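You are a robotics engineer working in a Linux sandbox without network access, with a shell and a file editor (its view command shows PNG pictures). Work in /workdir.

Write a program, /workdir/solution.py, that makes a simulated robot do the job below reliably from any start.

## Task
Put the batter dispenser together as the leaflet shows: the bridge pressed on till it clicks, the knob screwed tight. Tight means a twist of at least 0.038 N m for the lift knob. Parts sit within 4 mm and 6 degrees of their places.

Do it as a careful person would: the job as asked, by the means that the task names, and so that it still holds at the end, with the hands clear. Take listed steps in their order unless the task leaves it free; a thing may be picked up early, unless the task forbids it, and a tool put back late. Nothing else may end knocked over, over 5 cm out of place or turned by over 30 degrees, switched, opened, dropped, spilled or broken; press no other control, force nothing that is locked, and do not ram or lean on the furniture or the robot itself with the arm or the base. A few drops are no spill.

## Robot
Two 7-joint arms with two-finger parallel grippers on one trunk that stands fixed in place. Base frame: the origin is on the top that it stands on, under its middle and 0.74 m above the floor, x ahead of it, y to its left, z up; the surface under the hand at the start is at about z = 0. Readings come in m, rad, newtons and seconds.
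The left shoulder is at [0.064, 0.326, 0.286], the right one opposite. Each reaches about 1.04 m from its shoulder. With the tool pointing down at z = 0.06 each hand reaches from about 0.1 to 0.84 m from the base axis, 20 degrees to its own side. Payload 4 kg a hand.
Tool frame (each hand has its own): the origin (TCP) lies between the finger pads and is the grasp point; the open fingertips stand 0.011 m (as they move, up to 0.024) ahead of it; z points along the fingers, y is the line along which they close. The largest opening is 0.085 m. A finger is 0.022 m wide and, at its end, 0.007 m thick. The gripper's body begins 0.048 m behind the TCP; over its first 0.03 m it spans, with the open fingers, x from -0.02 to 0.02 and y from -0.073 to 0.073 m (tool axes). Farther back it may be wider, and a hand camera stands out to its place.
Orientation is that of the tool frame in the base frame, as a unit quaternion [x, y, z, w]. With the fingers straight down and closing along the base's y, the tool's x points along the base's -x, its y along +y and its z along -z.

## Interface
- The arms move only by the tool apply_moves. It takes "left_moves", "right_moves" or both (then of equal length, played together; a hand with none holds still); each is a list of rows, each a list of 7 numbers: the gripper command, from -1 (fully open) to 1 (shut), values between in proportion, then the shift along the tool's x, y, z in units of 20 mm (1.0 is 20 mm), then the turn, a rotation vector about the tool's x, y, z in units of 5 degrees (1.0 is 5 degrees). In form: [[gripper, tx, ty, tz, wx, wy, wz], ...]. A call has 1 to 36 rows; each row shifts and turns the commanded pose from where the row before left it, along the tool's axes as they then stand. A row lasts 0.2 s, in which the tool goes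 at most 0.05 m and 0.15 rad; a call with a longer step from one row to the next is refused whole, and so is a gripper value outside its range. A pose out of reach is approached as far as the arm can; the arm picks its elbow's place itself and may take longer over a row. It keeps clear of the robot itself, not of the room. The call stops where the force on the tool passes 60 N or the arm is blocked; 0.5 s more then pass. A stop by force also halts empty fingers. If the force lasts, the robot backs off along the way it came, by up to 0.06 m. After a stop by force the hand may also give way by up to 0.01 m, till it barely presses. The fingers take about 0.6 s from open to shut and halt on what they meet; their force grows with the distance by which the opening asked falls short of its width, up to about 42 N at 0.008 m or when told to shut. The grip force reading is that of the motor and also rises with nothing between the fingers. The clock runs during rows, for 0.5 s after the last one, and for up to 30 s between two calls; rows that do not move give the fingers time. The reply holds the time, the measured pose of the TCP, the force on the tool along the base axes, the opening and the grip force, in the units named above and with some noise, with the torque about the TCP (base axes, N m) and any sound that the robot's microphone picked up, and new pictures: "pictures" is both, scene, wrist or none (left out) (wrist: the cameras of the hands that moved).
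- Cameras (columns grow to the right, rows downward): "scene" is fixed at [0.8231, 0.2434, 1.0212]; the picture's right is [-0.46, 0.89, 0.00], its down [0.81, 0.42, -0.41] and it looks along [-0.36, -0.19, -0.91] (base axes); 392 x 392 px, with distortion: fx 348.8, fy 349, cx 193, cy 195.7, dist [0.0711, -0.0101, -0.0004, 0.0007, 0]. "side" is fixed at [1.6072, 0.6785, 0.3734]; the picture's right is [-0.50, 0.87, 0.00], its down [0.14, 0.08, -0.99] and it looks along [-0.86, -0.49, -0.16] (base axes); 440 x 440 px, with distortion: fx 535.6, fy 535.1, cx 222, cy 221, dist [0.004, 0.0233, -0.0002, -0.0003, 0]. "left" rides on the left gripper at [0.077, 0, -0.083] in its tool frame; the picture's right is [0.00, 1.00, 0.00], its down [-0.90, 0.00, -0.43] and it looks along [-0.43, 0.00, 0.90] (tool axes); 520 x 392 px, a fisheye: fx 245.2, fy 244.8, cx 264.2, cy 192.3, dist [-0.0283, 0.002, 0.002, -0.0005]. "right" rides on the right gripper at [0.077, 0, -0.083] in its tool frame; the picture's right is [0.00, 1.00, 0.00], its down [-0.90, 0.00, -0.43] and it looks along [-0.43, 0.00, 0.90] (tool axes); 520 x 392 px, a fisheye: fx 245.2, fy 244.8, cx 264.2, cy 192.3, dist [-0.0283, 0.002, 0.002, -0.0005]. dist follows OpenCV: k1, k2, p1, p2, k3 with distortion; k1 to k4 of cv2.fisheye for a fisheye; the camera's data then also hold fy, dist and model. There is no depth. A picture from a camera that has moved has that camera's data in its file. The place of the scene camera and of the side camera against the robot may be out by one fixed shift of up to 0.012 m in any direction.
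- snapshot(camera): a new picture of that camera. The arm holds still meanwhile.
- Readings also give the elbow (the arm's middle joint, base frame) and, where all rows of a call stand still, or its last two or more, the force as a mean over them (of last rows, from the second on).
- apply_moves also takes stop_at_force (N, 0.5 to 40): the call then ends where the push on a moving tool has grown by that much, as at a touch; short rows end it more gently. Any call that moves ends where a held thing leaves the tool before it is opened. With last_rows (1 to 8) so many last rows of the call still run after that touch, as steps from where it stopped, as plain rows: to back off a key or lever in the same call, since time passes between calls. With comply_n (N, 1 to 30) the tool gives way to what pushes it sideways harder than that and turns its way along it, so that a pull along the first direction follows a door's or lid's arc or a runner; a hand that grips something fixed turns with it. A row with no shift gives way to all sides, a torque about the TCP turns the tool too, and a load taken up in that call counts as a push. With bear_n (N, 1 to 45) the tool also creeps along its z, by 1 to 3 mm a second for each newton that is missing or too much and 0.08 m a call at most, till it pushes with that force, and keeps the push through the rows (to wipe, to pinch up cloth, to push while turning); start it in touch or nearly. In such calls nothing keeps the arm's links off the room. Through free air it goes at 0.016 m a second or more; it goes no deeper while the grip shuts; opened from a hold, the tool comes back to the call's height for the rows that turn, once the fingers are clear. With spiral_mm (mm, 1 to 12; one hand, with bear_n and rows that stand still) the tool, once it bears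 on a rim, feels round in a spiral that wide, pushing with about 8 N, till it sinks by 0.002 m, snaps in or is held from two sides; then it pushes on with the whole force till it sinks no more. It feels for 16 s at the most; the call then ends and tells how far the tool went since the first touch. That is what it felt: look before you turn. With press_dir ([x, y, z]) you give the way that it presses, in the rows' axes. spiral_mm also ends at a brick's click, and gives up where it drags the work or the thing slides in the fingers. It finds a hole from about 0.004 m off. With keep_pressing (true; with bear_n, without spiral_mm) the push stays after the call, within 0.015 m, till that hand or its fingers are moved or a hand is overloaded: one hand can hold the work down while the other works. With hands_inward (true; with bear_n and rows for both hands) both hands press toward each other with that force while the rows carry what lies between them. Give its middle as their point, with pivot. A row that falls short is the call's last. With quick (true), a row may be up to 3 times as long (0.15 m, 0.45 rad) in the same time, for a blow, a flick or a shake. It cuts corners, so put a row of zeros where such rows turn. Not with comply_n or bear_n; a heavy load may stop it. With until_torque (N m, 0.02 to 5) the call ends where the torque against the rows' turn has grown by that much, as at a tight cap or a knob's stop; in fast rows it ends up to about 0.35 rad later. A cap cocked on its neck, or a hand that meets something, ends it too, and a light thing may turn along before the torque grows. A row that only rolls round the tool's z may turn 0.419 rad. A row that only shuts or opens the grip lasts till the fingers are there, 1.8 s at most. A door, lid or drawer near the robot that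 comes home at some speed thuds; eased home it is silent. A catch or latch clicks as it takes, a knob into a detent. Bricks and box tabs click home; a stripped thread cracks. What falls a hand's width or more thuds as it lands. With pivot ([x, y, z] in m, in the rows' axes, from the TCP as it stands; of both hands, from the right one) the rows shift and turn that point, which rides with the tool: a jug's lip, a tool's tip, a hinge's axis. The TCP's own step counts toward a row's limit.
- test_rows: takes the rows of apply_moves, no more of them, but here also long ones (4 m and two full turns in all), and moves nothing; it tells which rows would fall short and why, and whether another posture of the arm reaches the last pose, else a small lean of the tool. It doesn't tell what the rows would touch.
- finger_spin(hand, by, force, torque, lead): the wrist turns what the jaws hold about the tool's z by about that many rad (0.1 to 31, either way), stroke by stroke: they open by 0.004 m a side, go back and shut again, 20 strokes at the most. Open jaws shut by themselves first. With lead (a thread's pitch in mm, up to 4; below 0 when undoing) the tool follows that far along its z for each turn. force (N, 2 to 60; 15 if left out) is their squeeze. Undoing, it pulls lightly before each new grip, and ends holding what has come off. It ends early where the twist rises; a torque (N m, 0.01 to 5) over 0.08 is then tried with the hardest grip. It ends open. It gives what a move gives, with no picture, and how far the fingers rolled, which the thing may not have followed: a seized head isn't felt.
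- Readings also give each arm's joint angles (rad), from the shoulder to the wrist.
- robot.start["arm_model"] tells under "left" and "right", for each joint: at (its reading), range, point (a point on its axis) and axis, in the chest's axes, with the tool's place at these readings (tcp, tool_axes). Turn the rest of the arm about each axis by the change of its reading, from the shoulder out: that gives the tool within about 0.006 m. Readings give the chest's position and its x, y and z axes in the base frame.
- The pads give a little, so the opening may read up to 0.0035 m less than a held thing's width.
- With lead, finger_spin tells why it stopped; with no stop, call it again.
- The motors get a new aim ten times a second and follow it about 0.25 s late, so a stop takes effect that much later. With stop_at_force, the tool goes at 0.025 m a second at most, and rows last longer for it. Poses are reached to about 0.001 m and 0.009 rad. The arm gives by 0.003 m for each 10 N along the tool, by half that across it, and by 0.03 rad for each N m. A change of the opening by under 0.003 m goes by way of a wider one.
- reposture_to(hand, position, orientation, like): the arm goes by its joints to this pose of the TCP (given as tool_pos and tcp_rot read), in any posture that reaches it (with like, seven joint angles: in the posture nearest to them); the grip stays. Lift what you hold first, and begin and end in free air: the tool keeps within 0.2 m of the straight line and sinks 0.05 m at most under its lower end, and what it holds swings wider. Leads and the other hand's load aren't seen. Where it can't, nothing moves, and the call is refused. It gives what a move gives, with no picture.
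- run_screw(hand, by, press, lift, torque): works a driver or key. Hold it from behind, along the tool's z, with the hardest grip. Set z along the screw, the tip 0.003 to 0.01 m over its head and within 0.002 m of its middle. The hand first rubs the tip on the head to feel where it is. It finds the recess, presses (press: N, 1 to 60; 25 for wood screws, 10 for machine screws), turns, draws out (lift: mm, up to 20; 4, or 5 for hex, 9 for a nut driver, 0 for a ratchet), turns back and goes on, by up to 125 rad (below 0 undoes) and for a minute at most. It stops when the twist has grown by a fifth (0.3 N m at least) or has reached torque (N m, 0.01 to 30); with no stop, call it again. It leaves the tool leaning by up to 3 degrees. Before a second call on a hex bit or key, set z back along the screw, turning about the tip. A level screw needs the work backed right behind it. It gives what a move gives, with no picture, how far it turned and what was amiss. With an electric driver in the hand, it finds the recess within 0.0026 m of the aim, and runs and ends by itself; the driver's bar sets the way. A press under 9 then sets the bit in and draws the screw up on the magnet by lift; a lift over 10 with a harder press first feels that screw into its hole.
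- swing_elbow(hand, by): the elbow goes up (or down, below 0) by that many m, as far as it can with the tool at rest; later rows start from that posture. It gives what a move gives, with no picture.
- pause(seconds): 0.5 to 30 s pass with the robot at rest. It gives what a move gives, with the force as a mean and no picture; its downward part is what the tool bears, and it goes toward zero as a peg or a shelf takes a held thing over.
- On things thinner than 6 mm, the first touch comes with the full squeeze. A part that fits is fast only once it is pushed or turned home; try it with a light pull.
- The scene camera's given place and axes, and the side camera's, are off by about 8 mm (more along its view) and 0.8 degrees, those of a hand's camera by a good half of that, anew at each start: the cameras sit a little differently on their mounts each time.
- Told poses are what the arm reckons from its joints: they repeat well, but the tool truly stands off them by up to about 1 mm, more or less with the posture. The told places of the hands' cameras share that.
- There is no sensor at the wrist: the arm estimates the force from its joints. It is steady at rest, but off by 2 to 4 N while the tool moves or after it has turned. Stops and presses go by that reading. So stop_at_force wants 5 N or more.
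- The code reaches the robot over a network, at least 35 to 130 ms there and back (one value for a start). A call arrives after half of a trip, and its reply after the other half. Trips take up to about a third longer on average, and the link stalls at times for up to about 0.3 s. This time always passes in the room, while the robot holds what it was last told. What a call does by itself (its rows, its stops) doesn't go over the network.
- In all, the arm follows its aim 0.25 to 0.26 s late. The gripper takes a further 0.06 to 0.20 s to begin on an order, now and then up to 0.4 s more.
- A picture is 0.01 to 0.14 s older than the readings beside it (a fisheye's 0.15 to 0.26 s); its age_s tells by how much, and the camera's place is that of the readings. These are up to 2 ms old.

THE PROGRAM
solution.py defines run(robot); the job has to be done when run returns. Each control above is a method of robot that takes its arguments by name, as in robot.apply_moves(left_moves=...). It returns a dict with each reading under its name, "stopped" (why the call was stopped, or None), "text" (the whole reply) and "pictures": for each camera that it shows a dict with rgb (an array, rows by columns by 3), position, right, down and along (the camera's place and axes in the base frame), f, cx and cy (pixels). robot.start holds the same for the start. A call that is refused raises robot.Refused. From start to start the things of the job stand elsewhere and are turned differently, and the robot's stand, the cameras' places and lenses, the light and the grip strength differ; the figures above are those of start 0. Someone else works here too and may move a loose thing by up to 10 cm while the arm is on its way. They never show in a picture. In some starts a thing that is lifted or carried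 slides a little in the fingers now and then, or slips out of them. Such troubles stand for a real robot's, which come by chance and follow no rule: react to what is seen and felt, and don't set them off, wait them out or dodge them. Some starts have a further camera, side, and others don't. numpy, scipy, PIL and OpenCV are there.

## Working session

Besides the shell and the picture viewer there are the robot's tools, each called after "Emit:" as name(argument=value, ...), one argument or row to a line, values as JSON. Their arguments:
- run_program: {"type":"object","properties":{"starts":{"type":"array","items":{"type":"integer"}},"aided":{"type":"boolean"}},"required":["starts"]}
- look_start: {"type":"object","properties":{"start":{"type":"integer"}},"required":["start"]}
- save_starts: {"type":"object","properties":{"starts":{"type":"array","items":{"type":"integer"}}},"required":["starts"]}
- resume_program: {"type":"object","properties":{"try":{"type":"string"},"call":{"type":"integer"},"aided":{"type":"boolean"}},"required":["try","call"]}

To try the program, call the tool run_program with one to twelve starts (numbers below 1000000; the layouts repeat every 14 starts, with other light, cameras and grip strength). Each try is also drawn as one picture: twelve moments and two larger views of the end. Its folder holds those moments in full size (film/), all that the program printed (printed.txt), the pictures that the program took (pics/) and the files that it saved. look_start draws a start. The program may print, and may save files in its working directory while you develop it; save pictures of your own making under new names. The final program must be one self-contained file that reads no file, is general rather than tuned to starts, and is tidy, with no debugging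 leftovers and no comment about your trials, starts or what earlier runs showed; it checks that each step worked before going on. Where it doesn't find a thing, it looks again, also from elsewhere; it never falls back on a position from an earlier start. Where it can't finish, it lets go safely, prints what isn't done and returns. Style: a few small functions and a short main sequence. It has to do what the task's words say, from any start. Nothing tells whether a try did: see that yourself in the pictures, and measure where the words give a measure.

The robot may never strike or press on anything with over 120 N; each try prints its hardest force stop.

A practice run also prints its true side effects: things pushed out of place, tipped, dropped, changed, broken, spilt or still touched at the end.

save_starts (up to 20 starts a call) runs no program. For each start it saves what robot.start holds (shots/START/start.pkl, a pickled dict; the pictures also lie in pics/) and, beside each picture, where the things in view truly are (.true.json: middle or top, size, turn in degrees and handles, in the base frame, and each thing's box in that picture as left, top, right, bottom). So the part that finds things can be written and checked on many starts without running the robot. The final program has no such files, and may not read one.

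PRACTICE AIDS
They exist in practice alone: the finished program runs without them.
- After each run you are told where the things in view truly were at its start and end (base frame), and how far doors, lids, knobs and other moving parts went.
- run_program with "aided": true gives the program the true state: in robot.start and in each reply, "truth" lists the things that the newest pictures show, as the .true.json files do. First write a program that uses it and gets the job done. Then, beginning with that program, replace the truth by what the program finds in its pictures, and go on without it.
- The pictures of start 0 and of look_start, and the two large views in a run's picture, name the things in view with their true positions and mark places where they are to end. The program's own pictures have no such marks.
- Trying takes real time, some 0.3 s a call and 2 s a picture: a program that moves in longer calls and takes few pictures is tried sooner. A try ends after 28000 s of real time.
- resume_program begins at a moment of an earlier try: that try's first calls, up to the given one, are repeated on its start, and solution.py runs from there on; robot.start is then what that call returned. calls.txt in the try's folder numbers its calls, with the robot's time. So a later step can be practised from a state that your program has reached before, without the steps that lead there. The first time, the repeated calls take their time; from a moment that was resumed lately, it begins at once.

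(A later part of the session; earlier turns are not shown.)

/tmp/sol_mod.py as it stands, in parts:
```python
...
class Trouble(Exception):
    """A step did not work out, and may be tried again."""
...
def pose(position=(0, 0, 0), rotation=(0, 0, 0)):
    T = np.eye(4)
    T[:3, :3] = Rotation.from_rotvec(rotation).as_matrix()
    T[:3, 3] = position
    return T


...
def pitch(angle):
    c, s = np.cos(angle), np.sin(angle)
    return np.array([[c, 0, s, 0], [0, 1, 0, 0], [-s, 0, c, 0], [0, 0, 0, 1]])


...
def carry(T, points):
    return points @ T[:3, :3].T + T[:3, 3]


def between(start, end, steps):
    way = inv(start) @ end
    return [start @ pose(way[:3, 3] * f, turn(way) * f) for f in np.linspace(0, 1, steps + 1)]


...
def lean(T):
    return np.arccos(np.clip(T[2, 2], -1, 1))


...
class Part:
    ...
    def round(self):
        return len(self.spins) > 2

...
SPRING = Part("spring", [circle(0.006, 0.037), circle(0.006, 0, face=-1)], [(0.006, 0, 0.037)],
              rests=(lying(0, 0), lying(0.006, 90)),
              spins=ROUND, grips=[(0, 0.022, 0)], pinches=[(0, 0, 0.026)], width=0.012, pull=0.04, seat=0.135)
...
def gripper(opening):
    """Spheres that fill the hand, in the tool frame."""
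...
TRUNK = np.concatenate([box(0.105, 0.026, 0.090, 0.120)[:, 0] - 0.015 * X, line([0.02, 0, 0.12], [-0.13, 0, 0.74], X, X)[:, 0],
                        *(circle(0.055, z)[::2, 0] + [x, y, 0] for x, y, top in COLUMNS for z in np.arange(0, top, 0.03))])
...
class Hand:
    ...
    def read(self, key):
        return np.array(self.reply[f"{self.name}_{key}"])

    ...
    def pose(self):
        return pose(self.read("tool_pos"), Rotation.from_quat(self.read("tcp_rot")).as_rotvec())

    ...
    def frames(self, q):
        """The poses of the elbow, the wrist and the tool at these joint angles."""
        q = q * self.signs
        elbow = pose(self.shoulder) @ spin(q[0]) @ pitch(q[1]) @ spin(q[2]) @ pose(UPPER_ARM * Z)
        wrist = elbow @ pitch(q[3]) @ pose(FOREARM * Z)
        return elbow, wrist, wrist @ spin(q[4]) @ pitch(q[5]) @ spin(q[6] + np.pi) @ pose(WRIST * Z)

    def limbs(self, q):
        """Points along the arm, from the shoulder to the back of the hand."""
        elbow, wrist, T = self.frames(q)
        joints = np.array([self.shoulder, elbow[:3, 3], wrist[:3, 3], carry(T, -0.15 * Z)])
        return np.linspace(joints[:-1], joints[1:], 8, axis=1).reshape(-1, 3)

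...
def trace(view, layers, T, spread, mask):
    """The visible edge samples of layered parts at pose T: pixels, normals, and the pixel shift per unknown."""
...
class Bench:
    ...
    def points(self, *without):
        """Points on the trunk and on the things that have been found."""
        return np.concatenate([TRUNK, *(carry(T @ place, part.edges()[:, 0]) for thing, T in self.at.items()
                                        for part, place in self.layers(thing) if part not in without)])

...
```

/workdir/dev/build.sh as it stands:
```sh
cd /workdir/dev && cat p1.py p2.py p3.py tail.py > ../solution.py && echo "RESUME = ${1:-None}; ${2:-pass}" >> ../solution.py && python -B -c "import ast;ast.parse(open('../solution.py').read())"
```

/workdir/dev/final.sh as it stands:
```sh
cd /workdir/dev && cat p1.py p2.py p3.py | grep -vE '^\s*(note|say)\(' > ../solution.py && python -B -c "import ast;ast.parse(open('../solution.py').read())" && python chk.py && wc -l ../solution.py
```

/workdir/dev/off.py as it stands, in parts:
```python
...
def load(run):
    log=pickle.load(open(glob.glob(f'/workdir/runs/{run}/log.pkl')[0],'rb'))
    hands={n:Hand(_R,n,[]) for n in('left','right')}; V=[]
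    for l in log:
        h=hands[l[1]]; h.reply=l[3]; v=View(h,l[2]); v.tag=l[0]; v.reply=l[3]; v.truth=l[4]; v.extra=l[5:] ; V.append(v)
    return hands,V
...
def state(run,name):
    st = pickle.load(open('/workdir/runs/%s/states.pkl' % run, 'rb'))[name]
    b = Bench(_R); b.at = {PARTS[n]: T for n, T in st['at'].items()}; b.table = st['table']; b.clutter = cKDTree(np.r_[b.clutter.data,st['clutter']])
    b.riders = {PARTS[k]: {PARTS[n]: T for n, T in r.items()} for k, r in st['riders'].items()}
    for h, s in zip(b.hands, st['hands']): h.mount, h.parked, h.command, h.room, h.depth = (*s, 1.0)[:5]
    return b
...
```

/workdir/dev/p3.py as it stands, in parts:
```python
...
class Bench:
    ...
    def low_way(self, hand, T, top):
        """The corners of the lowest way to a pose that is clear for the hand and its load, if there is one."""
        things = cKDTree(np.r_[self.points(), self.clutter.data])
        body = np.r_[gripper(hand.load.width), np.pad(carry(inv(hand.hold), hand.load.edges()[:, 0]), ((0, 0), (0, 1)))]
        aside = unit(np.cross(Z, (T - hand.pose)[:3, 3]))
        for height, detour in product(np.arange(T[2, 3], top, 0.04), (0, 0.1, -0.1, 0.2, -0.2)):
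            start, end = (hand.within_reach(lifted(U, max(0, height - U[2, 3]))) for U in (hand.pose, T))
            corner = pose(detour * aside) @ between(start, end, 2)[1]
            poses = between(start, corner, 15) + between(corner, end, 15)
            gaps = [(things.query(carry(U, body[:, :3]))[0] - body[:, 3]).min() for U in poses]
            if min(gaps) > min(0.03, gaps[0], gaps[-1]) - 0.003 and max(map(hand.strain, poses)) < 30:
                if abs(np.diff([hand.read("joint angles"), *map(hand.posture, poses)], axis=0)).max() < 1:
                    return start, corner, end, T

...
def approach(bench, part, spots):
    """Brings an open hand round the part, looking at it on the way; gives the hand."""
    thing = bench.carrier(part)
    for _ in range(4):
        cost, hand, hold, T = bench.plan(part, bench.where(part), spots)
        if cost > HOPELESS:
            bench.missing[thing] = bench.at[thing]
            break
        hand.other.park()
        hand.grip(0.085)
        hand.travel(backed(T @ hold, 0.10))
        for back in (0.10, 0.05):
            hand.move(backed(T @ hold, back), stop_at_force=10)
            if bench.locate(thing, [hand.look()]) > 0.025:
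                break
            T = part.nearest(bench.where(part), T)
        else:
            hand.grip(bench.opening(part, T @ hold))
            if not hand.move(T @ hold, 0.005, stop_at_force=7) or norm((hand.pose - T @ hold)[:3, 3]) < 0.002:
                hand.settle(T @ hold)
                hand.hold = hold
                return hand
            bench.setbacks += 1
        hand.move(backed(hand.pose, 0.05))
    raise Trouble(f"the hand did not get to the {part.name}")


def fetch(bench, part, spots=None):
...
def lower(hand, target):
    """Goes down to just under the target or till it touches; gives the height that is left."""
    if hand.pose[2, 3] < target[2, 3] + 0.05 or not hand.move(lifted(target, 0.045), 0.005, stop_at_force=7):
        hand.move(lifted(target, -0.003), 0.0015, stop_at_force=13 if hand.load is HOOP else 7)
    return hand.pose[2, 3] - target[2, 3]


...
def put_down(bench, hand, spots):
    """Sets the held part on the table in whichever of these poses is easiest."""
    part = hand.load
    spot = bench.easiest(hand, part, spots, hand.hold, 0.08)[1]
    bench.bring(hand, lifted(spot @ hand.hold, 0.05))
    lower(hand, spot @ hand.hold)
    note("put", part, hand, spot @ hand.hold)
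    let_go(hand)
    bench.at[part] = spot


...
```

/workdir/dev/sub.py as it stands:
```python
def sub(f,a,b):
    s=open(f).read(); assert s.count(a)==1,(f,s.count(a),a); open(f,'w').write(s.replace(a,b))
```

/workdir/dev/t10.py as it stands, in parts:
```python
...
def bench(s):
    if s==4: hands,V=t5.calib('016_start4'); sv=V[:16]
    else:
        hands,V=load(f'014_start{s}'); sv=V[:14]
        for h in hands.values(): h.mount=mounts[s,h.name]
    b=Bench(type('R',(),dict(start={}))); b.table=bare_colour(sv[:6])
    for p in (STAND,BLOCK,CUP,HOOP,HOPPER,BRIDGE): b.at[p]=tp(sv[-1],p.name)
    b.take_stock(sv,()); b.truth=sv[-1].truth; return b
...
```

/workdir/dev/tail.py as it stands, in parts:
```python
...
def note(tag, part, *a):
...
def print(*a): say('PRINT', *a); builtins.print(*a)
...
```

```bash
cd /workdir; cut -c1-210 runs/057_start163/dev.txt | grep -v "^$" | awk '!/^plan/ || !p {print} {p=/^plan/}' | sed -n '91,175p' | grep -v "out of reach"; cd dev; python - <<'E'
from off import *
T=pickle.load(open('/workdir/runs/057_start163/trace.pkl','rb'))
prev=None
for n,k,kw,r in T:
    if k=='apply_moves' and kw.get('stop_at_force')==7 and r['stopped'] and prev:
        h='left' if 'left_moves' in kw else 'right'
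        P=lambda r:pose(r[h+'_tool_pos'],Rotation.from_quat(r[h+'_tcp_rot']).as_rotvec())
        G=P(prev)
        for row in kw[h+'_moves']: G=G@pose(np.array(row[1:4])*.02,np.radians(np.array(row[4:])*5))
        U=P(r); tips=carry(U,np.array([[x,0,.024] for x in(-.011,.011)]))
        print(n,h[0],'short',(1000*(U-G)[:3,3]).round(1),'z',U[:3,2].round(2),'tip z',tips[:,2].min().round(4),'F',r[h+'_force'])
    if k!='snapshot': prev=r
E
```

```text
plan spring left cost 53.3 tilt 101
locate spring #597 v34 0.83 ERR[-0.  1. -1.] lean 81/90
locate spring #600 v35 0.71 ERR[-1.  1. -1.] lean 81/90
   #602 1358s apply_moves locate spring stopped in row 15 (left hand): the force on the tool changed by as much as was asked; the commanded pose now lies on the row's line, as far along as the tool got
PRINT Trying again: the hand did not get to the spring.
   truth {'name': 'valve spring', 'centre': [0.241, -0.072, 0.018], 'size': [0.013, 0.013, 0.037], 'yaw': -87.0, 'tilt': 90, 'foot_top_z': [0.01, 0.026]}
   truth {'name': 'valve spring', 'centre': [0.241, -0.072, 0.018], 'size': [0.013, 0.013, 0.037], 'yaw': -87.0, 'tilt': 90, 'foot_top_z': [0.01, 0.026]}
plan spring left cost 108.5 tilt 61
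locate spring #612 v36 0.91 ERR[ 1.  0. -1.] lean 81/90
locate spring #615 v37 0.86 ERR[ 1.  0. -1.] lean 81/90
gripped spring #620 1428s l [ 0.2537 -0.0705  0.038 ] F [6.5 4.8 6.7] M -0.060 w 0.0122 42.2 true [0.24, -0.071, 0.018] [0.01, 0.027] -87.0 90
low way spring #622 1430s l [ 0.2652 -0.07    0.1125] F [ 0.8 -0.4 -2.9] M 0.040 w 0.0122 43.1 true [0.252, -0.071, 0.093] [0.084, 0.101] -86.0 90 off [ -23.9 -131.5 -120.2]
   #628 1452s apply_moves low way spring heard: thud | stopped in row 3 (left hand): the held thing left the tool; the commanded pose is now the measured one
PRINT Trying again: the spring slipped out.
   truth {'name': 'valve spring', 'centre': [0.217, 0.149, 0.006], 'size': [0.013, 0.013, 0.037], 'yaw': 32.0, 'tilt': 90, 'foot_top_z': [-0.002, 0.014]}
   truth {'name': 'valve spring', 'centre': [0.217, 0.149, 0.006], 'size': [0.013, 0.013, 0.037], 'yaw': 32.0, 'tilt': 90, 'foot_top_z': [-0.002, 0.014]}
last spring #645 v41 0.00 ERR[ 86.  34. 160.] lean 90/90
far spring #645 v41 0.64 ERR[-1.  0.  0.] lean 90/90
near spring #645 v41 0.67 ERR[-1.  0. -0.] lean 83/90
seated spring #645 v41 0.35 ERR[ -22. -138.    7.] lean 85/90
plan spring right cost 111.3 tilt 55
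locate spring #653 v42 0.87 ERR[-1. -0.  0.] lean 90/90
locate spring #656 v43 0.94 ERR[-1.  0.  0.] lean 90/90
gripped spring #661 1542s r [0.2122 0.1548 0.0244] F [ 2.6  1.  -1.2] M 0.040 w 0.0118 42.9 true [0.216, 0.148, 0.006] [-0.002, 0.015] 32.0 90
low way spring #663 1545s r [0.2126 0.1546 0.1053] F [ 0.2  0.9 -0.7] M 0.020 w 0.0118 43.0 true [0.217, 0.148, 0.087] [0.079, 0.096] 32.0 90 off [-38.7 -20.7  15.1]
put spring #669 1559s r [0.2897 0.1951 0.0244] F [ 0.2 -0.1  4.7] M -0.030 w 0.0118 43.2 true [0.29, 0.188, 0.006] [-0.002, 0.015] 0.0 90 off [-0.3 -0.9 -0.6]
last spring #686 v47 0.00 ERR[0. 2. 0.] lean 90/90
far spring #686 v47 0.51 ERR[-2. -1.  0.] lean 90/90
near spring #686 v47 0.57 ERR[-1. -1. -0.] lean 86/90
seated spring #686 v47 0.27 ERR[-194. -176.   11.] lean 88/90
last spring #726 v59 0.00 ERR[-3. -1.  0.] lean 90/90
far spring #726 v59 0.52 ERR[-2. -1.  0.] lean 90/90
near spring #726 v59 0.59 ERR[-2. -1. -0.] lean 93/90
seated spring #726 v59 0.33 ERR[-202. -167.    7.] lean 90/90
plan spring right cost 127.9 tilt 66
locate spring #732 v60 0.89 ERR[-1.  1.  0.] lean 90/90
locate spring #735 v61 0.89 ERR[-1.  1. -0.] lean 90/90
gripped spring #738 1744s r [0.2887 0.1961 0.025 ] F [ 0.1 -1.   2.4] M -0.050 w 0.0118 42.3 true [0.289, 0.188, 0.007] [-0.001, 0.016] 0.0 90
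   #745 1786s apply_moves gripped spring stopped in row 32 (right hand): the force on the tool changed by as much as was asked; the commanded pose now lies on the row's line, as far along as the tool got
put spring #745 1786s r [0.3037 0.1941 0.0244] F [-1.   1.1  1. ] M 0.070 w 0.0084 38.8 true [0.306, 0.197, 0.048] [0.039, 0.057] -46.0 86 off [ 0.1  0.6 -0.4]
last spring #762 v65 0.00 ERR[33. 44.  0.] lean 90/90
far spring #762 v65 0.60 ERR[-1. -2.  0.] lean 90/90
near spring #762 v65 0.65 ERR[-1. -2. -0.] lean 95/90
seated spring #762 v65 0.27 ERR[-176. -115.   15.] lean 89/90
plan spring right cost 57.3 tilt 50
locate spring #768 v66 0.94 ERR[-3. -2.  0.] lean 90/90
locate spring #771 v67 0.94 ERR[-3. -2.  0.] lean 90/90
gripped spring #776 1853s r [0.2741 0.1445 0.0287] F [ 3.1 -1.1  1.3] M -0.200 w 0.0118 42.3 true [0.266, 0.142, 0.006] [-0.002, 0.014] 108.0 90
   REFUSED reposture_to gripped spring it found no way there; nothing moved {'position': array([0.3 , 0.15, 0.34]), 'like': array([ 0.62,  0.31, -0.  ,  1.92,  1.82, -0.99, -1.08])} [0.846, 0.22, -0.106, 1.367,
   REFUSED reposture_to gripped spring it found no way there; nothing moved {'position': array([0.51, 0.18, 0.53]), 'like': array([ 0.75,  0.2 , -0.08,  1.66,  1.33, -0.06, -0.92])} [0.846, 0.22, -0.106, 1.367,
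   #784 1875s apply_moves gripped spring heard: thud | stopped in row 4 (right hand): the held thing left the tool; the commanded pose is now the measured one
PRINT Trying again: the spring slipped out.
   truth {'name': 'valve spring', 'centre': [0.297, 0.15, 0.019], 'size': [0.013, 0.013, 0.037], 'yaw': -98.0, 'tilt': 1, 'foot_top_z': [0.0, 0.037]}
   truth {'name': 'valve spring', 'centre': [0.297, 0.149, 0.019], 'size': [0.013, 0.013, 0.037], 'yaw': -98.0, 'tilt': 0, 'foot_top_z': [0.0, 0.037]}
last spring #802 v71 0.00 err(-6.6 21.3 218.6) tilt 0.2/0
far spring #802 v71 0.83 err(-1.2 -0.8 0.0) tilt 0.0/0
near spring #802 v71 0.86 err(-0.9 -0.8 1.2) tilt 2.0/0
plan spring right cost 6.7 tilt 0
locate spring #808 v72 0.91 err(-1.2 -0.5 1.2) tilt 2.0/0
locate spring #811 v73 0.89 err(-1.0 -0.7 1.2) tilt 2.0/0
gripped spring #816 1925s r [0.2948 0.1483 0.0468] F [ 0.5  0.  -1.5] M 0.120 w 0.0125 42.9 true [0.296, 0.15, 0.019] [0.0, 0.037] -100.0 1
low way spring #818 1927s r [0.2932 0.1481 0.1268] F [ 0.5 -0.3 -1.9] M 0.130 w 0.0125 42.9 true [0.295, 0.149, 0.099] [0.08, 0.118] -100.0 1 off [  59.6  112.3 -184.2]
in hand spring #827 v75 1.00 err(-2.4 -2.1 -1.7) tilt 0.3/1 d [-1.4 -0.3  2. ] [ 0.1 -0.5 -0. ]
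locate stand #827 v75 0.78 err(-0.7 -0.4 0.0 0.9d) tilt 0.0/0
refine rod #827 v75 0.78 err(-2.0 -1.4 0.2) tilt 0.3/1
down spring #832 1962s r [ 0.1571 -0.0109  0.2535] F [0.4 2.7 1. ] M 0.140 w 0.0125 43.2 true [0.158, -0.009, 0.226] [0.207, 0.244] -105.0 1 off [ 0.4 -0.2 -2.5]
seat spring #845 v77 0.85 err(-2.2 -1.0 1.7) tilt 0.0/1
== bridge from call 845
Traceback (most recent call last):
  File "solution.py", line 1648, in run
    try: resume(SPY[0], *RESUME) if RESUME else _run(SPY[0])
         ~~~~~~^^^^^^^^^^^^^^^^^
  File "solution.py", line 1637, in resume
    for part in ORDER[ORDER.index(PARTS[name]):] if name in PARTS else (): persevere(bench, mount, part)
                                                                           ~~~~~~~~~^^^^^^^^^^^^^^^^^^^^
  File "solution.py", line 1624, in persevere
    if name == STOP: raise SystemError('dev stop')
                     ^^^^^^^^^^^^^^^^^^^^^^^^^^^^^
SystemError: dev stop
{'stand': ([0.172, -0.012, 0.089], [0.0, 0.178], -94.0, 0), 'cup': ([0.157, -0.01, 0.027], [0.012, 0.042], -117.0, 0), 'hoop': ([0.175, -0.012, 0.156], [0.138, 0.174], -94.0, 1), 'hopper': ([0.159, -0.01, 0.113
END #845 1981s cpu 705 real 918 {'cpu': 705, 'apply_moves ': 181, 'apply_moves  n': 153, 'reposture_to ': 179, 'reposture_to  n': 61, 'apply_moves stop_at_force': 232, 'apply_moves stop_at_force n': 114, 'pause
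386 l short [ 6.  -0.8  7.9] z [-0.34 -0.   -0.94] tip z 0.0174 F [4.0, -1.2, -0.5]
399 l short [ 2.1 -1.3  4.5] z [-0.35  0.23 -0.91] tip z 0.0142 F [0.8, 1.0, 1.1]
412 l short [ 5.9 -0.3 12.3] z [-0.35 -0.   -0.94] tip z 0.0218 F [2.0, 0.7, -0.2]
425 l short [ 2.2 -2.   4.3] z [-0.35  0.23 -0.91] tip z 0.0141 F [-1.1, -0.4, 0.6]
440 l short [ 0.6 -0.7  4.6] z [-0.35  0.24 -0.9 ] tip z 0.0144 F [0.6, 1.1, 2.7]
453 l short [-2.  -4.3  9.1] z [ 0.32  0.5  -0.8 ] tip z 0.0196 F [2.3, -1.1, 3.0]
466 l short [ 2.1 -1.8  4.5] z [-0.35  0.24 -0.91] tip z 0.0143 F [-0.1, 1.2, 1.0]
481 r short [ 2.4 -2.1  4.4] z [-0.35  0.23 -0.91] tip z 0.0142 F [1.1, -1.4, 0.3]
499 l short [ 1.3 -1.3  4.5] z [-0.35  0.24 -0.9 ] tip z 0.0143 F [0.2, -0.1, 1.9]
512 l short [-2.9 -6.6  8.5] z [ 0.33  0.49 -0.81] tip z 0.0189 F [-2.1, -2.4, 1.6]
525 l short [-1.4 -3.8  8.9] z [ 0.32  0.5  -0.8 ] tip z 0.0194 F [2.3, 1.1, 1.9]
540 r short [ 2.4 -2.2  4.3] z [-0.35  0.23 -0.91] tip z 0.0141 F [0.1, -0.5, 2.0]
555 r short [ 1.  -0.9  5.1] z [-0.35  0.24 -0.9 ] tip z 0.0149 F [-0.4, 0.5, 1.4]
571 l short [-2.1 -4.1  8.6] z [ 0.33  0.51 -0.8 ] tip z 0.0191 F [-0.6, -0.5, 1.2]
586 r short [ 2.2 -2.1  4.7] z [-0.35  0.24 -0.91] tip z 0.0145 F [1.0, -0.9, 1.7]
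602 l short [-2.5 -4.4  8.7] z [ 0.31  0.51 -0.8 ] tip z 0.0192 F [-0.5, -1.3, 0.1]
745 r short [0.1 0.6 2.6] z [-0.03 -0.06 -1.  ] tip z -0.0003 F [-1.0, 1.1, 1.0]
```

```bash
cd /workdir/dev; python - <<'E'
from sub import sub
sub('p3.py','''                hand.hold = hold
                return hand
            bench.setbacks += 1
''','''                hand.hold = hold
                return hand
            if lean(T) > 0.7 and norm((hand.pose - T @ hold)[:3, 3]) < 0.007:  # the fingertips have met what the part lies on
                hand.hold = inv(T) @ hand.pose
                return hand
            bench.setbacks += 1
''')
E
sh build.sh "('056_start163','spring')" "STOP='bridge'"
```

```text
(no output)
```

Emit:
resume_program(
  try="056_start163",
  call=361,
  aided=true,
)

```text
start 163: the program ran to its end; ended at 1171 s after 215 calls; force stops 0; side effects: none; picture: runs/058_start163/film.png
truly, at the start (base frame, m): dispenser stand middle [0.172, -0.012, 0.089], turned -94.0 degrees; drip cup middle [0.126, -0.142, 0.015], turned -26.0 degrees; hoop bracket middle [0.024, 0.195, 0.017], turned -91.0 degrees; batter hopper middle [0.299, 0.218, 0.06], turned -15.0 degrees; valve rod middle [0.167, -0.337, 0.096], turned -71.0 degrees; valve spring middle [0.181, -0.377, 0.045], turned -71.0 degrees; guide bridge middle [0.294, -0.172, 0.014], turned 101.0 degrees; lift knob middle [0.195, -0.417, 0.04], turned -71.0 degrees; leaflet middle [0.482, -0.084, 0.133], turned -95.0 degrees; parts block middle [0.181, -0.377, 0.023], turned -71.0 degrees
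truly, at the end (base frame, m): dispenser stand middle [0.199, 0.04, 0.089], turned -55.0 degrees; drip cup middle [0.187, 0.033, 0.027], turned -78.0 degrees; hoop bracket middle [0.201, 0.041, 0.156], turned -55.0 degrees; batter hopper middle [0.188, 0.032, 0.113], turned 2.0 degrees; valve rod middle [0.188, 0.031, 0.145], turned -47.0 degrees; valve spring middle [0.187, 0.031, 0.153], turned 109.0 degrees; guide bridge middle [0.294, -0.172, 0.014], turned 101.0 degrees; lift knob middle [0.195, -0.416, 0.04], turned -71.0 degrees; leaflet middle [0.482, -0.084, 0.133], turned -95.0 degrees
Trying again: the spring slipped out.
```

```bash
cd /workdir; cp dev/final_v3.py solution.py; cut -c1-210 runs/058_start163/dev.txt | grep -v "^$" | awk '!/^plan/ || !p {print} {p=/^plan/}' | grep -v "out of reach" | head -70
```

```text
== spring from call 361
last spring #375 v3 0.00 ERR[-56. -18. 250.] lean 0/90
far spring #375 v3 0.29 ERR[-240. -248.    1.] lean 0/90
near spring #375 v3 0.43 ERR[-245. -250.  -10.] lean 5/90
seated spring #375 v3 0.88 ERR[-0.  0. -1.] lean 79/90
plan spring left cost 59.8 tilt 59
locate spring #381 v4 0.95 ERR[-4. -0. -1.] lean 79/90
locate spring #384 v5 0.95 ERR[-5. -0. -1.] lean 79/90
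   #386 803s apply_moves locate spring stopped in row 10 (left hand): the force on the tool changed by as much as was asked; the commanded pose now lies on the row's line, as far along as the tool got
gripped spring #387 804s l [ 0.2498 -0.0729  0.0399] F [3.2 1.3 1.1] M 0.100 w 0.0122 42.7 true [0.241, -0.071, 0.018] [0.009, 0.027] -86.0 90
low way spring #389 806s l [ 0.2636 -0.0752  0.117 ] F [ 2.1  2.5 -0.3] M 0.190 w 0.0122 42.7 true [0.255, -0.074, 0.095] [0.086, 0.105] -83.0 88 off [ -18.  -131.1  -49.7]
   #398 822s apply_moves low way spring stopped in row 2 (left hand): the force on the tool changed by as much as was asked; the commanded pose now lies on the row's line, as far along as the tool got
   REFUSED reposture_to low way spring it found no way there; nothing moved {'position': array([0.54, 0.1 , 0.62]), 'like': array([ 0.04, -0.07,  0.05,  1.88,  1.41, -0.88, -0.08])} [0.243, -0.269, 0.065, 1.88,
put spring #406 857s l [0.2993 0.1867 0.0329] F [ 0.9 -1.4 -0.1] M -0.180 w 0.0118 42.5 true [0.289, 0.169, 0.02] [0.0, 0.04] 83.0 165 off [-0.3 -0.2 -3.8]
last spring #424 v9 0.00 ERR[-2. -4. -1.] lean 0/180
far spring #424 v9 0.81 ERR[-1.  0. -1.] lean 0/180
near spring #424 v9 0.85 ERR[-1. -0. -1.] lean 4/180
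plan spring right cost 1.1 tilt 0
locate spring #432 v10 0.85 ERR[-2. -2. -1.] lean 4/180
locate spring #435 v11 0.89 ERR[-1. -2. -1.] lean 0/180
gripped spring #438 921s r [0.2906 0.1722 0.0457] F [-0.5 -1.6 -1.3] M -0.040 w 0.0125 42.6 true [0.291, 0.174, 0.019] [0.0, 0.037] 84.0 180
low way spring #440 923s r [0.2908 0.1727 0.1252] F [-1.1 -0.5  0.2] M -0.090 w 0.0084 1.8 true [0.282, 0.139, 0.02] [0.003, 0.037] -142.0 57 off [  43.5  115.8 -185.8]
   #441 924s apply_moves low way spring stopped in row 1 (right hand): the held thing left the tool; the commanded pose is now the measured one
PRINT Trying again: the spring slipped out.
   truth {'name': 'valve spring', 'centre': [0.32, 0.116, 0.006], 'size': [0.013, 0.013, 0.037], 'yaw': -173.0, 'tilt': 90, 'foot_top_z': [-0.002, 0.014]}
   truth {'name': 'valve spring', 'centre': [0.32, 0.116, 0.006], 'size': [0.013, 0.013, 0.037], 'yaw': -173.0, 'tilt': 90, 'foot_top_z': [-0.002, 0.014]}
last spring #458 v15 0.00 ERR[-29.  56.  97.] lean 0/90
far spring #458 v15 0.63 ERR[-1. -1.  0.] lean 90/90
near spring #458 v15 0.67 ERR[-1. -1.  0.] lean 81/90
seated spring #458 v15 0.39 ERR[-121.  -92.   20.] lean 86/90
plan spring right cost 17.3 tilt 46
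locate spring #464 v16 0.87 ERR[-1. -2.  0.] lean 81/90
locate spring #467 v17 0.94 ERR[-1. -3.  0.] lean 90/90
gripped spring #472 987s r [0.3165 0.1317 0.0253] F [0.1 2.6 4. ] M -0.110 w 0.0122 43.2 true [0.318, 0.115, 0.006] [-0.002, 0.014] -174.0 90
low way spring #474 990s r [0.3041 0.1309 0.0925] F [0.6 2.1 1.3] M -0.230 w 0.0122 42.7 true [0.306, 0.115, 0.073] [0.064, 0.082] -174.0 91 off [   7.8   -1.4 -153.4]
   #483 1009s apply_moves low way spring stopped in row 5 (right hand): the force on the tool changed by as much as was asked; the commanded pose now lies on the row's line, as far along as the tool got
   REFUSED reposture_to low way spring it found no way there; nothing moved {'position': array([0.54, 0.11, 0.56]), 'like': array([ 0.77,  0.1 ,  0.05,  1.71,  0.72, -0.02,  0.02])} [0.768, 0.264, 0.037, 1.733,
   REFUSED reposture_to low way spring it found no way there; nothing moved {'position': array([0.29, 0.15, 0.35]), 'like': array([ 0.74,  0.27,  0.  ,  1.73,  2.24, -0.94, -1.57])} [0.698, 0.103, -0.03, 1.709,
   REFUSED reposture_to low way spring it found no way there; nothing moved {'position': array([0.43, 0.2 , 0.54]), 'like': array([ 0.76,  0.15,  0.03,  1.71,  1.49, -0.49, -0.77])} [0.698, 0.103, -0.03, 1.709,
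   #490 1035s apply_moves low way spring stopped in row 8 (right hand): the force on the tool changed by as much as was asked; the commanded pose now lies on the row's line, as far along as the tool got
   #491 1036s apply_moves low way spring stopped in row 3 (right hand): the force on the tool changed by as much as was asked; the commanded pose now lies on the row's line, as far along as the tool got
put spring #491 1036s r [0.2953 0.1541 0.1469] F [0.1 1.3 2.4] M -0.250 w 0.0122 43.2 true [0.29, 0.173, 0.13] [0.112, 0.149] 174.0 179 off [  0.7   1.4 111. ]
   #492 1037s apply_moves put spring heard: thud
last spring #509 v21 0.00 ERR[-2. -3. -1.] lean 0/180
far spring #509 v21 0.85 ERR[-1. -1. -1.] lean 0/180
near spring #509 v21 0.86 ERR[-1. -2. -2.] lean 2/180
plan spring right cost 1.9 tilt 0
locate spring #515 v22 0.92 ERR[-1. -1. -1.] lean 0/180
locate spring #518 v23 0.94 ERR[-1. -1. -1.] lean 0/180
gripped spring #523 1092s r [0.2905 0.1716 0.0463] F [1.2 2.1 0.3] M -0.040 w 0.0129 42.7 true [0.291, 0.172, 0.019] [0.0, 0.037] 170.0 179
low way spring #525 1094s r [0.291  0.1721 0.1266] F [-1.   3.   0.8] M -0.150 w 0.0129 43.0 true [0.292, 0.172, 0.099] [0.08, 0.118] 170.0 179 off [  35.1   83.  -184.4]
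in hand spring #534 v25 0.85 ERR[ 0. -2. -1.] lean 0/180 d [-2.2 -1.4  1. ] [-0.  -0.2 -0. ]
locate stand #534 v25 0.77 err(-0.7 -0.9 0.0 0.7d) tilt 0.0/0
low way spring #534 1115s r [ 0.1317 -0.0747  0.3108] F [0.4 0.4 1.9] M -0.040 w 0.0129 42.4 true [0.132, -0.075, 0.283] [0.265, 0.302] 137.0 180 off [-59.1 -41.8  -1.3]
in hand spring #545 v27 0.89 ERR[-2. -2. -1.] lean 0/180 d [-0.5 -0.1  0. ] [ 0.  -0.1 -0. ]
locate stand #545 v27 0.81 err(-0.5 -1.6 0.0 1.2d) tilt 0.0/0
refine rod #545 v27 0.92 err(-2.0 -1.5 0.3) tilt 0.2/1
   #550 1141s apply_moves refine rod stopped in row 18 (right hand): the force on the tool changed by as much as was asked; the commanded pose now lies on the row's line, as far along as the tool got
stuck spring #550 1141s r [0.1871 0.0328 0.2672] F [-1.1  2.2  0.4] M -0.040 w 0.0129 42.6 true [0.187, 0.032, 0.239] [0.221, 0.258] 102.0 180 off [ 0.3  0.7 12.1]
   #553 1144s apply_moves stuck spring stopped in row 6 (right hand): the force on the tool changed by as much as was asked; the commanded pose now lies on the row's line, as far along as the tool got
stuck spring #553 1144s r [0.1861 0.032  0.2666] F [-1. -2.  3.] M 0.090 w 0.0129 42.6 true [0.186, 0.032, 0.239] [0.22, 0.258] 102.0 179 off [-0.7 -0.1 11.5]
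   #556 1148s apply_moves stuck spring stopped in row 7 (right hand): the force on the tool changed by as much as was asked; the commanded pose now lies on the row's line, as far along as the tool got
stuck spring #556 1148s r [0.1873 0.0339 0.2668] F [-0.4 -0.8  0.7] M -0.020 w 0.0129 42.9 true [0.187, 0.033, 0.239] [0.221, 0.258] 102.0 180 off [ 0.6  0.3 11.7]
down spring #559 1152s r [0.1872 0.0309 0.2521] F [ 0.2 -2.2  1.4] M 0.170 w 0.0129 43.3 true [0.187, 0.03, 0.224] [0.206, 0.243] 102.0 180 off [ 0.2  0.3 -3. ]
seat spring #572 v29 0.80 ERR[-1. -1.  1.] lean 1/179
== bridge from call 572
Traceback (most recent call last):
  File "solution.py", line 1651, in run
    try: resume(SPY[0], *RESUME) if RESUME else _run(SPY[0])
         ~~~~~~^^^^^^^^^^^^^^^^^
```

```bash
cd /workdir/dev; python - <<'E'
from off import *
from off import _R
run='058_start163'
T=pickle.load(open(f'/workdir/runs/{run}/trace.pkl','rb'))
b=state('056_start163','spring'); last=None
for n,k,kw,r in T:
    s=[(t['centre'],t['yaw']) for t in r.get('truth') or [] if t['name'].endswith('stand')]
    if s and s!=last: print(n,'STAND',s); last=s
    if k!='snapshot' and (390<=n<=407 or 474<=n<=495):
        h=b.hands[n>450]; h.reply=r; q=h.read('joint angles'); L=h.limbs(q)
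        pts=cKDTree(b.points()[len(TRUNK):]); g=pts.query(L)[0]
        print(n,k[:6],h.pose[:3,3].round(2),h.pose[:3,2].round(2),'wrist',h.frames(q)[1][:3,3].round(2),'gap %.3f @%d'%(g.min(),g.argmin()),h.read('force'),str(r['stopped'])[:30])
E
```

```text
362 STAND [([0.172, -0.012, 0.089], -94.0)]
390 apply_ [ 0.26 -0.08  0.17] [-0.34  0.08 -0.94] wrist [ 0.37 -0.1   0.46] gap 0.160 @23 [-2.4 -2.3 -0.2] None
391 apply_ [ 0.27 -0.05  0.17] [-0.26  0.   -0.97] wrist [ 0.35 -0.05  0.46] gap 0.150 @23 [ 1.6 -0.8 -1.9] None
392 STAND [([0.177, -0.006, 0.089], -89.0)]
392 apply_ [ 0.27 -0.03  0.17] [-0.19 -0.12 -0.97] wrist [0.33 0.01 0.47] gap 0.149 @23 [ 0.5 -6.9  1.7] None
393 STAND [([0.186, 0.009, 0.089], -78.0)]
393 apply_ [0.28 0.   0.17] [-0.15 -0.21 -0.97] wrist [0.32 0.07 0.47] gap 0.151 @23 [ 1.5 -9.1  1.3] None
394 repost [0.28 0.   0.17] [-0.14 -0.22 -0.96] wrist [0.32 0.07 0.46] gap 0.151 @23 [ 0.7 -3.3 -0.2] None
395 STAND [([0.192, 0.021, 0.089], -69.0)]
395 apply_ [0.28 0.03 0.17] [-0.12 -0.33 -0.94] wrist [0.32 0.13 0.46] gap 0.163 @23 [ 1.3 -7.7 -1.7] None
396 STAND [([0.196, 0.036, 0.089], -59.0)]
396 apply_ [0.28 0.06 0.17] [-0.12 -0.43 -0.89] wrist [0.32 0.19 0.44] gap 0.186 @23 [ 2.1 -8.5  1. ] None
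397 repost [0.28 0.06 0.17] [-0.12 -0.44 -0.89] wrist [0.32 0.19 0.44] gap 0.185 @23 [ 0.9 -1.7 -0.1] None
398 STAND [([0.199, 0.04, 0.089], -55.0)]
398 apply_ [0.28 0.06 0.17] [-0.13 -0.49 -0.86] wrist [0.32 0.22 0.43] gap 0.195 @23 [-0.3  1.   1.1] stopped in row 2 (left hand): 
399 apply_ [0.28 0.06 0.35] [-0.13 -0.49 -0.86] wrist [0.32 0.22 0.61] gap 0.320 @23 [-0.4  0.9  0.4] None
400 repost [0.56 0.23 0.69] [ 0.97 -0.22  0.03] wrist [0.26 0.3  0.68] gap 0.324 @0 [-1.7  6.4 -5.8] None
401 repost [0.56 0.17 0.72] [ 0.87 -0.45  0.17] wrist [0.29 0.31 0.66] gap 0.324 @0 [-3.2  6.2 -9.1] None
402 repost [0.54 0.1  0.62] [ 0.65 -0.76 -0.03] wrist [0.34 0.33 0.63] gap 0.324 @0 [-3.7  5.2 -6.9] None
403 repost [0.3  0.19 0.35] [-0.43 -0.74 -0.51] wrist [0.43 0.42 0.51] gap 0.324 @0 [-0.6 -1.2 -2. ] None
404 apply_ [0.3  0.19 0.09] [-0.42 -0.74 -0.52] wrist [0.43 0.42 0.25] gap 0.311 @23 [-0.8  2.2 -1. ] None
405 apply_ [0.3  0.19 0.08] [-0.43 -0.74 -0.51] wrist [0.43 0.42 0.24] gap 0.308 @23 [-2.2  0.5  0.8] None
406 apply_ [0.3  0.19 0.03] [-0.42 -0.74 -0.52] wrist [0.43 0.42 0.19] gap 0.287 @23 [ 0.9 -1.4 -0.1] None
407 apply_ [0.3  0.19 0.03] [-0.42 -0.74 -0.52] wrist [0.43 0.42 0.19] gap 0.287 @23 [ 0.9 -1.6  0.2] None
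474 apply_ [0.3  0.13 0.09] [ 0.09 -0.68 -0.73] wrist [0.27 0.34 0.32] gap 0.146 @5 [0.6 2.1 1.3] None
475 apply_ [0.3  0.11 0.25] [ 0.16 -0.56 -0.81] wrist [0.25 0.28 0.5 ] gap 0.243 @4 [ 0.3 -2.6 -2.9] None
476 apply_ [0.3  0.12 0.25] [ 0.11 -0.36 -0.92] wrist [0.26 0.23 0.53] gap 0.267 @23 [0.5 1.7 2.1] None
477 apply_ [0.3  0.13 0.25] [ 0.06 -0.14 -0.99] wrist [0.28 0.16 0.55] gap 0.259 @23 [ 0.4 -0.2  2. ] None
478 apply_ [0.3  0.13 0.25] [-0.    0.09 -1.  ] wrist [0.3  0.1  0.56] gap 0.249 @23 [1.3 0.6 0.5] None
479 apply_ [0.3  0.14 0.25] [-0.07  0.31 -0.95] wrist [0.32 0.04 0.54] gap 0.238 @23 [-1.6 -0.2 -1.2] None
480 apply_ [0.29 0.15 0.25] [-0.12  0.52 -0.85] wrist [ 0.33 -0.02  0.51] gap 0.221 @23 [ 1.5 -1.8 -1.5] None
481 apply_ [0.3  0.15 0.25] [-0.18  0.69 -0.7 ] wrist [ 0.36 -0.06  0.46] gap 0.199 @23 [ 1.8 -2.6 -0.3] None
482 repost [0.29 0.15 0.25] [-0.18  0.69 -0.7 ] wrist [ 0.35 -0.06  0.46] gap 0.197 @23 [1.1 2.  1.2] None
483 apply_ [0.29 0.15 0.15] [-0.19  0.68 -0.7 ] wrist [ 0.35 -0.06  0.36] gap 0.121 @23 [-1.5 -4.1  1.1] stopped in row 5 (right hand):
484 apply_ [0.29 0.15 0.35] [-0.19  0.69 -0.7 ] wrist [ 0.35 -0.06  0.56] gap 0.270 @0 [-1.  -3.3  1.1] None
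485 repost [0.49 0.07 0.4 ] [ 0.52  0.51 -0.68] wrist [ 0.33 -0.09  0.61] gap 0.270 @0 [-0.5 -3.3 -0.6] None
486 repost [0.54 0.1  0.56] [ 0.72  0.66 -0.22] wrist [ 0.32 -0.1   0.63] gap 0.270 @0 [-0.9 -4.5 -2.8] None
487 repost [0.5  0.16 0.58] [ 0.56  0.81 -0.14] wrist [ 0.32 -0.09  0.62] gap 0.270 @0 [ 1.  -5.3 -2. ] None
488 repost [0.43 0.2  0.54] [ 0.32  0.92 -0.23] wrist [ 0.33 -0.09  0.61] gap 0.270 @0 [-1.1 -4.4 -1.2] None
489 repost [0.29 0.15 0.35] [-0.19  0.69 -0.7 ] wrist [ 0.35 -0.06  0.56] gap 0.270 @0 [-0.8 -3.6 -0.2] None
490 apply_ [0.3  0.15 0.15] [-0.18  0.68 -0.71] wrist [ 0.35 -0.06  0.36] gap 0.122 @23 [1.6 2.8 2.6] stopped in row 8 (right hand):
491 apply_ [0.3  0.15 0.15] [-0.19  0.69 -0.7 ] wrist [ 0.35 -0.06  0.36] gap 0.121 @23 [0.1 1.3 2.4] stopped in row 3 (right hand):
492 apply_ [0.3  0.15 0.15] [-0.19  0.69 -0.7 ] wrist [ 0.35 -0.06  0.36] gap 0.121 @23 [0.5 1.8 1.1] None
493 apply_ [0.3  0.15 0.21] [-0.18  0.69 -0.7 ] wrist [ 0.35 -0.06  0.42] gap 0.164 @23 [-1.  -2.  -1.5] None
494 apply_ [0.3  0.15 0.32] [-0.18  0.69 -0.7 ] wrist [ 0.35 -0.06  0.54] gap 0.260 @23 [2.  0.8 0.5] None
495 apply_ [0.3  0.15 0.32] [-0.18  0.69 -0.7 ] wrist [ 0.35 -0.06  0.54] gap 0.260 @23 [1.2 0.5 0.8] None
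```

```bash
cd /workdir/dev; cat > t86.py <<'E'
from off import *
from off import _R
T=pickle.load(open('/workdir/runs/058_start163/trace.pkl','rb')); R={n:r for n,k,kw,r in T}
b=state('056_start163','spring'); h=b.hands[0]; b.hands[1].reply=R[389]
P=lambda r:pose(r['left_tool_pos'],Rotation.from_quat(r['left_tcp_rot']).as_rotvec())
h.load=SPRING; h.hold=inv(pose([.2403,-.0702,.018])@pitch(np.pi/2)@pose(-Z*.0185))@P(R[387])
things=cKDTree(b.points()); body=gripper(SPRING.width)
gap=lambda U:round(float((things.query(carry(U,body[:,:3]))[0]-body[:,3]).min()),3)
print('gaps as flown',[gap(P(R[n])) for n in range(389,399)])
h.reply=R[389]; w=b.low_way(h,P(R[405]),0.31+abs(h.hold[2,3]))
print('way',w and [(U[:3,3].round(2),gap(U)) for U in w], w and min(gap(U) for U in between(w[0],w[1],15)+between(w[1],w[2],15)))
E
python t86.py
python - <<'E'
from sub import sub
sub('p3.py','min(0.03, gaps[0], gaps[-1]) - 0.003','min(0.03, max(gaps[0], 0.02), gaps[-1]) - 0.003')
sub('p3.py','''    lower(hand, spot @ hand.hold)
    note("put"''','''    if lower(hand, spot @ hand.hold) > 0.035:
        raise Trouble(f"the {part.name} did not get down to the table")
    note("put"''')
E
python t86.py; grep -h "^put " ../runs/0[345]*/dev.txt | sed 's/.*off//' | tr -d '[]' | awk '{print $3}' | sort -n | tr '\n' ' '
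```

```text
gaps as flown [0.008, 0.025, 0.008, 0.007, 0.008, 0.008, 0.018, 0.044, 0.042, 0.05]
way [(array([ 0.26, -0.08,  0.16]), 0.025), (array([0.28, 0.06, 0.16]), 0.042), (array([0.3 , 0.19, 0.16]), 0.16), (array([0.3 , 0.19, 0.08]), 0.133)] 0.005
gaps as flown [0.008, 0.025, 0.008, 0.007, 0.008, 0.008, 0.018, 0.044, 0.042, 0.05]
way [(array([ 0.26, -0.08,  0.24]), 0.056), (array([0.28, 0.06, 0.24]), 0.069), (array([0.3 , 0.19, 0.24]), 0.16), (array([0.3 , 0.19, 0.08]), 0.133)] 0.046
-4.2 -3.8 -3.5 -3.1 -2.5 -1.6 -0.9 -0.8 -0.6 -0.6 -0.5 -0.4 -0.4 -0. 0.2 0.3 0.3 0.3 0.4 0.4 0.6 0.6 0.8 1.4 1.5 1.8 2.4 3.2 3.2 7.6 8.5 111. 
```

```bash
cd /workdir/dev; python - <<'E'
from sub import sub
sub('p3.py','''        things = cKDTree(np.r_[self.points(), self.clutter.data])
        body = np.r_[gripper(hand.load.width)''','''        known = cKDTree(self.points())
        body = np.r_[gripper(hand.load.width)''')
sub('p3.py','''            gaps = [(things.query(carry(U, body[:, :3]))[0] - body[:, 3]).min() for U in poses]
            if min(gaps) > min(0.03, max(gaps[0], 0.02), gaps[-1]) - 0.003 and max(map(hand.strain, poses)) < 30:
''','''            spheres = [carry(U, body[:, :3]) for U in poses]
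            sure, unsure = ((things.query(spheres)[0] - body[:, 3]).min(1) for things in (known, self.clutter))
            gaps = np.minimum(sure, unsure)
            clear = gaps.min() > min(0.03, gaps[0], gaps[-1]) - 0.003 and sure.min() > min(0.02, sure[-1]) - 0.003
            if clear and max(map(hand.strain, poses)) < 30:
''')
E
python t86.py; sed -n '/def low_way/,/def bring/p' p3.py; sh final.sh; cp ../solution.py final_v4.py; awk 'length>140' ../solution.py | wc -l; awk 'length>140' final_v3.py | wc -l; diff final_v3.py final_v4.py
```

```text
gaps as flown [0.008, 0.025, 0.008, 0.007, 0.008, 0.008, 0.018, 0.044, 0.042, 0.05]
way [(array([ 0.26, -0.08,  0.24]), 0.056), (array([0.28, 0.06, 0.24]), 0.069), (array([0.3 , 0.19, 0.24]), 0.16), (array([0.3 , 0.19, 0.08]), 0.133)] 0.046
    def low_way(self, hand, T, top):
        """The corners of the lowest way to a pose that is clear for the hand and its load, if there is one."""
        known = cKDTree(self.points())
        body = np.r_[gripper(hand.load.width), np.pad(carry(inv(hand.hold), hand.load.edges()[:, 0]), ((0, 0), (0, 1)))]
        aside = unit(np.cross(Z, (T - hand.pose)[:3, 3]))
        for height, detour in product(np.arange(T[2, 3], top, 0.04), (0, 0.1, -0.1, 0.2, -0.2)):
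            start, end = (hand.within_reach(lifted(U, max(0, height - U[2, 3]))) for U in (hand.pose, T))
            corner = pose(detour * aside) @ between(start, end, 2)[1]
            poses = between(start, corner, 15) + between(corner, end, 15)
            spheres = [carry(U, body[:, :3]) for U in poses]
            sure, unsure = ((things.query(spheres)[0] - body[:, 3]).min(1) for things in (known, self.clutter))
            gaps = np.minimum(sure, unsure)
            clear = gaps.min() > min(0.03, gaps[0], gaps[-1]) - 0.003 and sure.min() > min(0.02, sure[-1]) - 0.003
            if clear and max(map(hand.strain, poses)) < 30:
                if abs(np.diff([hand.read("joint angles"), *map(hand.posture, poses)], axis=0)).max() < 1:
                    return start, corner, end, T

    def bring(self, hand, T):
undefined set() unused {'run', '__init__', '_'}
attrs? set()
1532 ../solution.py
0
0
746c746
<         """A fit, which counts less where clutter may look like the thing."""
---
>         """A fit, which counts less where clutter may look like the thing, and for a spring that is not brass."""
747a748
>         share -= 0.3 * (thing is SPRING and not brassy(views, T))
769a771,784
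>     def search_plate(self, part, views):
>         """The best match of a small part that lies on the stand's plate."""
>         rest = pose(-0.018 * X) @ part.rests[1]
>         starts = [self.at[STAND] @ pose(spot + 0.012 * Z, Z * yaw) @ rest
>                   for spot in ground([0, 0.015], 0.077, 0.022).reshape(-1, 3) if norm(spot) > 0.035 for yaw in ROUND[:12:2]]
>         fits = sorted((self.match(part, views, T, [0.008, 0.008, 0, 0, 0, 0.2]) for T in starts), key=lambda found: -found[1])
>         return self.search_near(part, views, [T @ alias for T, _ in fits[:4] for alias in (pose(), *part.aliases)], 0.004)
> 
>     def mistakable(self, part, T):
>         """Whether the block's bare peg, or an empty pot, could be taken for the part in this pose."""
>         if part is SPRING:
>             return norm((T - self.at[BLOCK])[:2, 3]) < 0.02
>         return part is HOPPER and lean(T) < 0.7 and T[2, 3] < 0.03
> 
772c787
<         seated = [fit_seated(part, views, seat) for seat in seats]
---
>         on_stand = [fit_seated(part, views, seat) for seat in seats]
782c797
<         T, share = clearly_better(*((T, share - 0.15 * like_pot(part, T)) for T, share in (far, near)), 0.03)
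---
>         T, share = clearly_better(*((T, share - 0.15 * self.mistakable(part, T)) for T, share in (far, near)), 0.03)
784c799,801
<         return best_fit([(T, share), *(found for found in seated if found[1] > 0.78 - 0.03 * self.setbacks)])
---
>         if part in (SPRING, KNOB) and share < 0.8:
>             on_stand.append(self.search_plate(part, views))
>         return best_fit([(T, share), *(found for found in on_stand if found[1] > 0.78 - 0.03 * self.setbacks)])
877c894
<         things = cKDTree(np.r_[self.points(), self.clutter.data])
---
>         known = cKDTree(self.points())
884,885c901,905
<             gaps = [(things.query(carry(U, body[:, :3]))[0] - body[:, 3]).min() for U in poses]
<             if min(gaps) > min(0.03, gaps[0], gaps[-1]) - 0.003 and max(map(hand.strain, poses)) < 30:
---
>             spheres = [carry(U, body[:, :3]) for U in poses]
>             sure, unsure = ((things.query(spheres)[0] - body[:, 3]).min(1) for things in (known, self.clutter))
>             gaps = np.minimum(sure, unsure)
>             clear = gaps.min() > min(0.03, gaps[0], gaps[-1]) - 0.003 and sure.min() > min(0.02, sure[-1]) - 0.003
>             if clear and max(map(hand.strain, poses)) < 30:
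953,955c973,977
< def like_pot(part, T):
<     """Whether an empty pot could be taken for the part in this pose."""
<     return part is HOPPER and lean(T) < 0.7 and T[2, 3] < 0.03
---
> def brassy(views, T):
>     """Whether the views are yellowish along the axis of a spring in this pose."""
>     axis = carry(T, np.outer(np.arange(0.002, 0.036, 0.002), Z))[None]
>     tints = np.concatenate([chroma(sample(view.image, view.project(axis)))[sample(view.clear, view.project(axis)) > 0] for view in views])
>     return len(tints) > 0 and np.median(tints @ [0, 1, -1]) > 0.06
1112a1135,1137
>             if lean(T) > 0.7 and norm((hand.pose - T @ hold)[:3, 3]) < 0.007:  # the fingertips have met what the part lies on
>                 hand.hold = inv(T) @ hand.pose
>                 return hand
1180c1205,1206
<     lower(hand, spot @ hand.hold)
---
>     if lower(hand, spot @ hand.hold) > 0.035:
>         raise Trouble(f"the {part.name} did not get down to the table")
```

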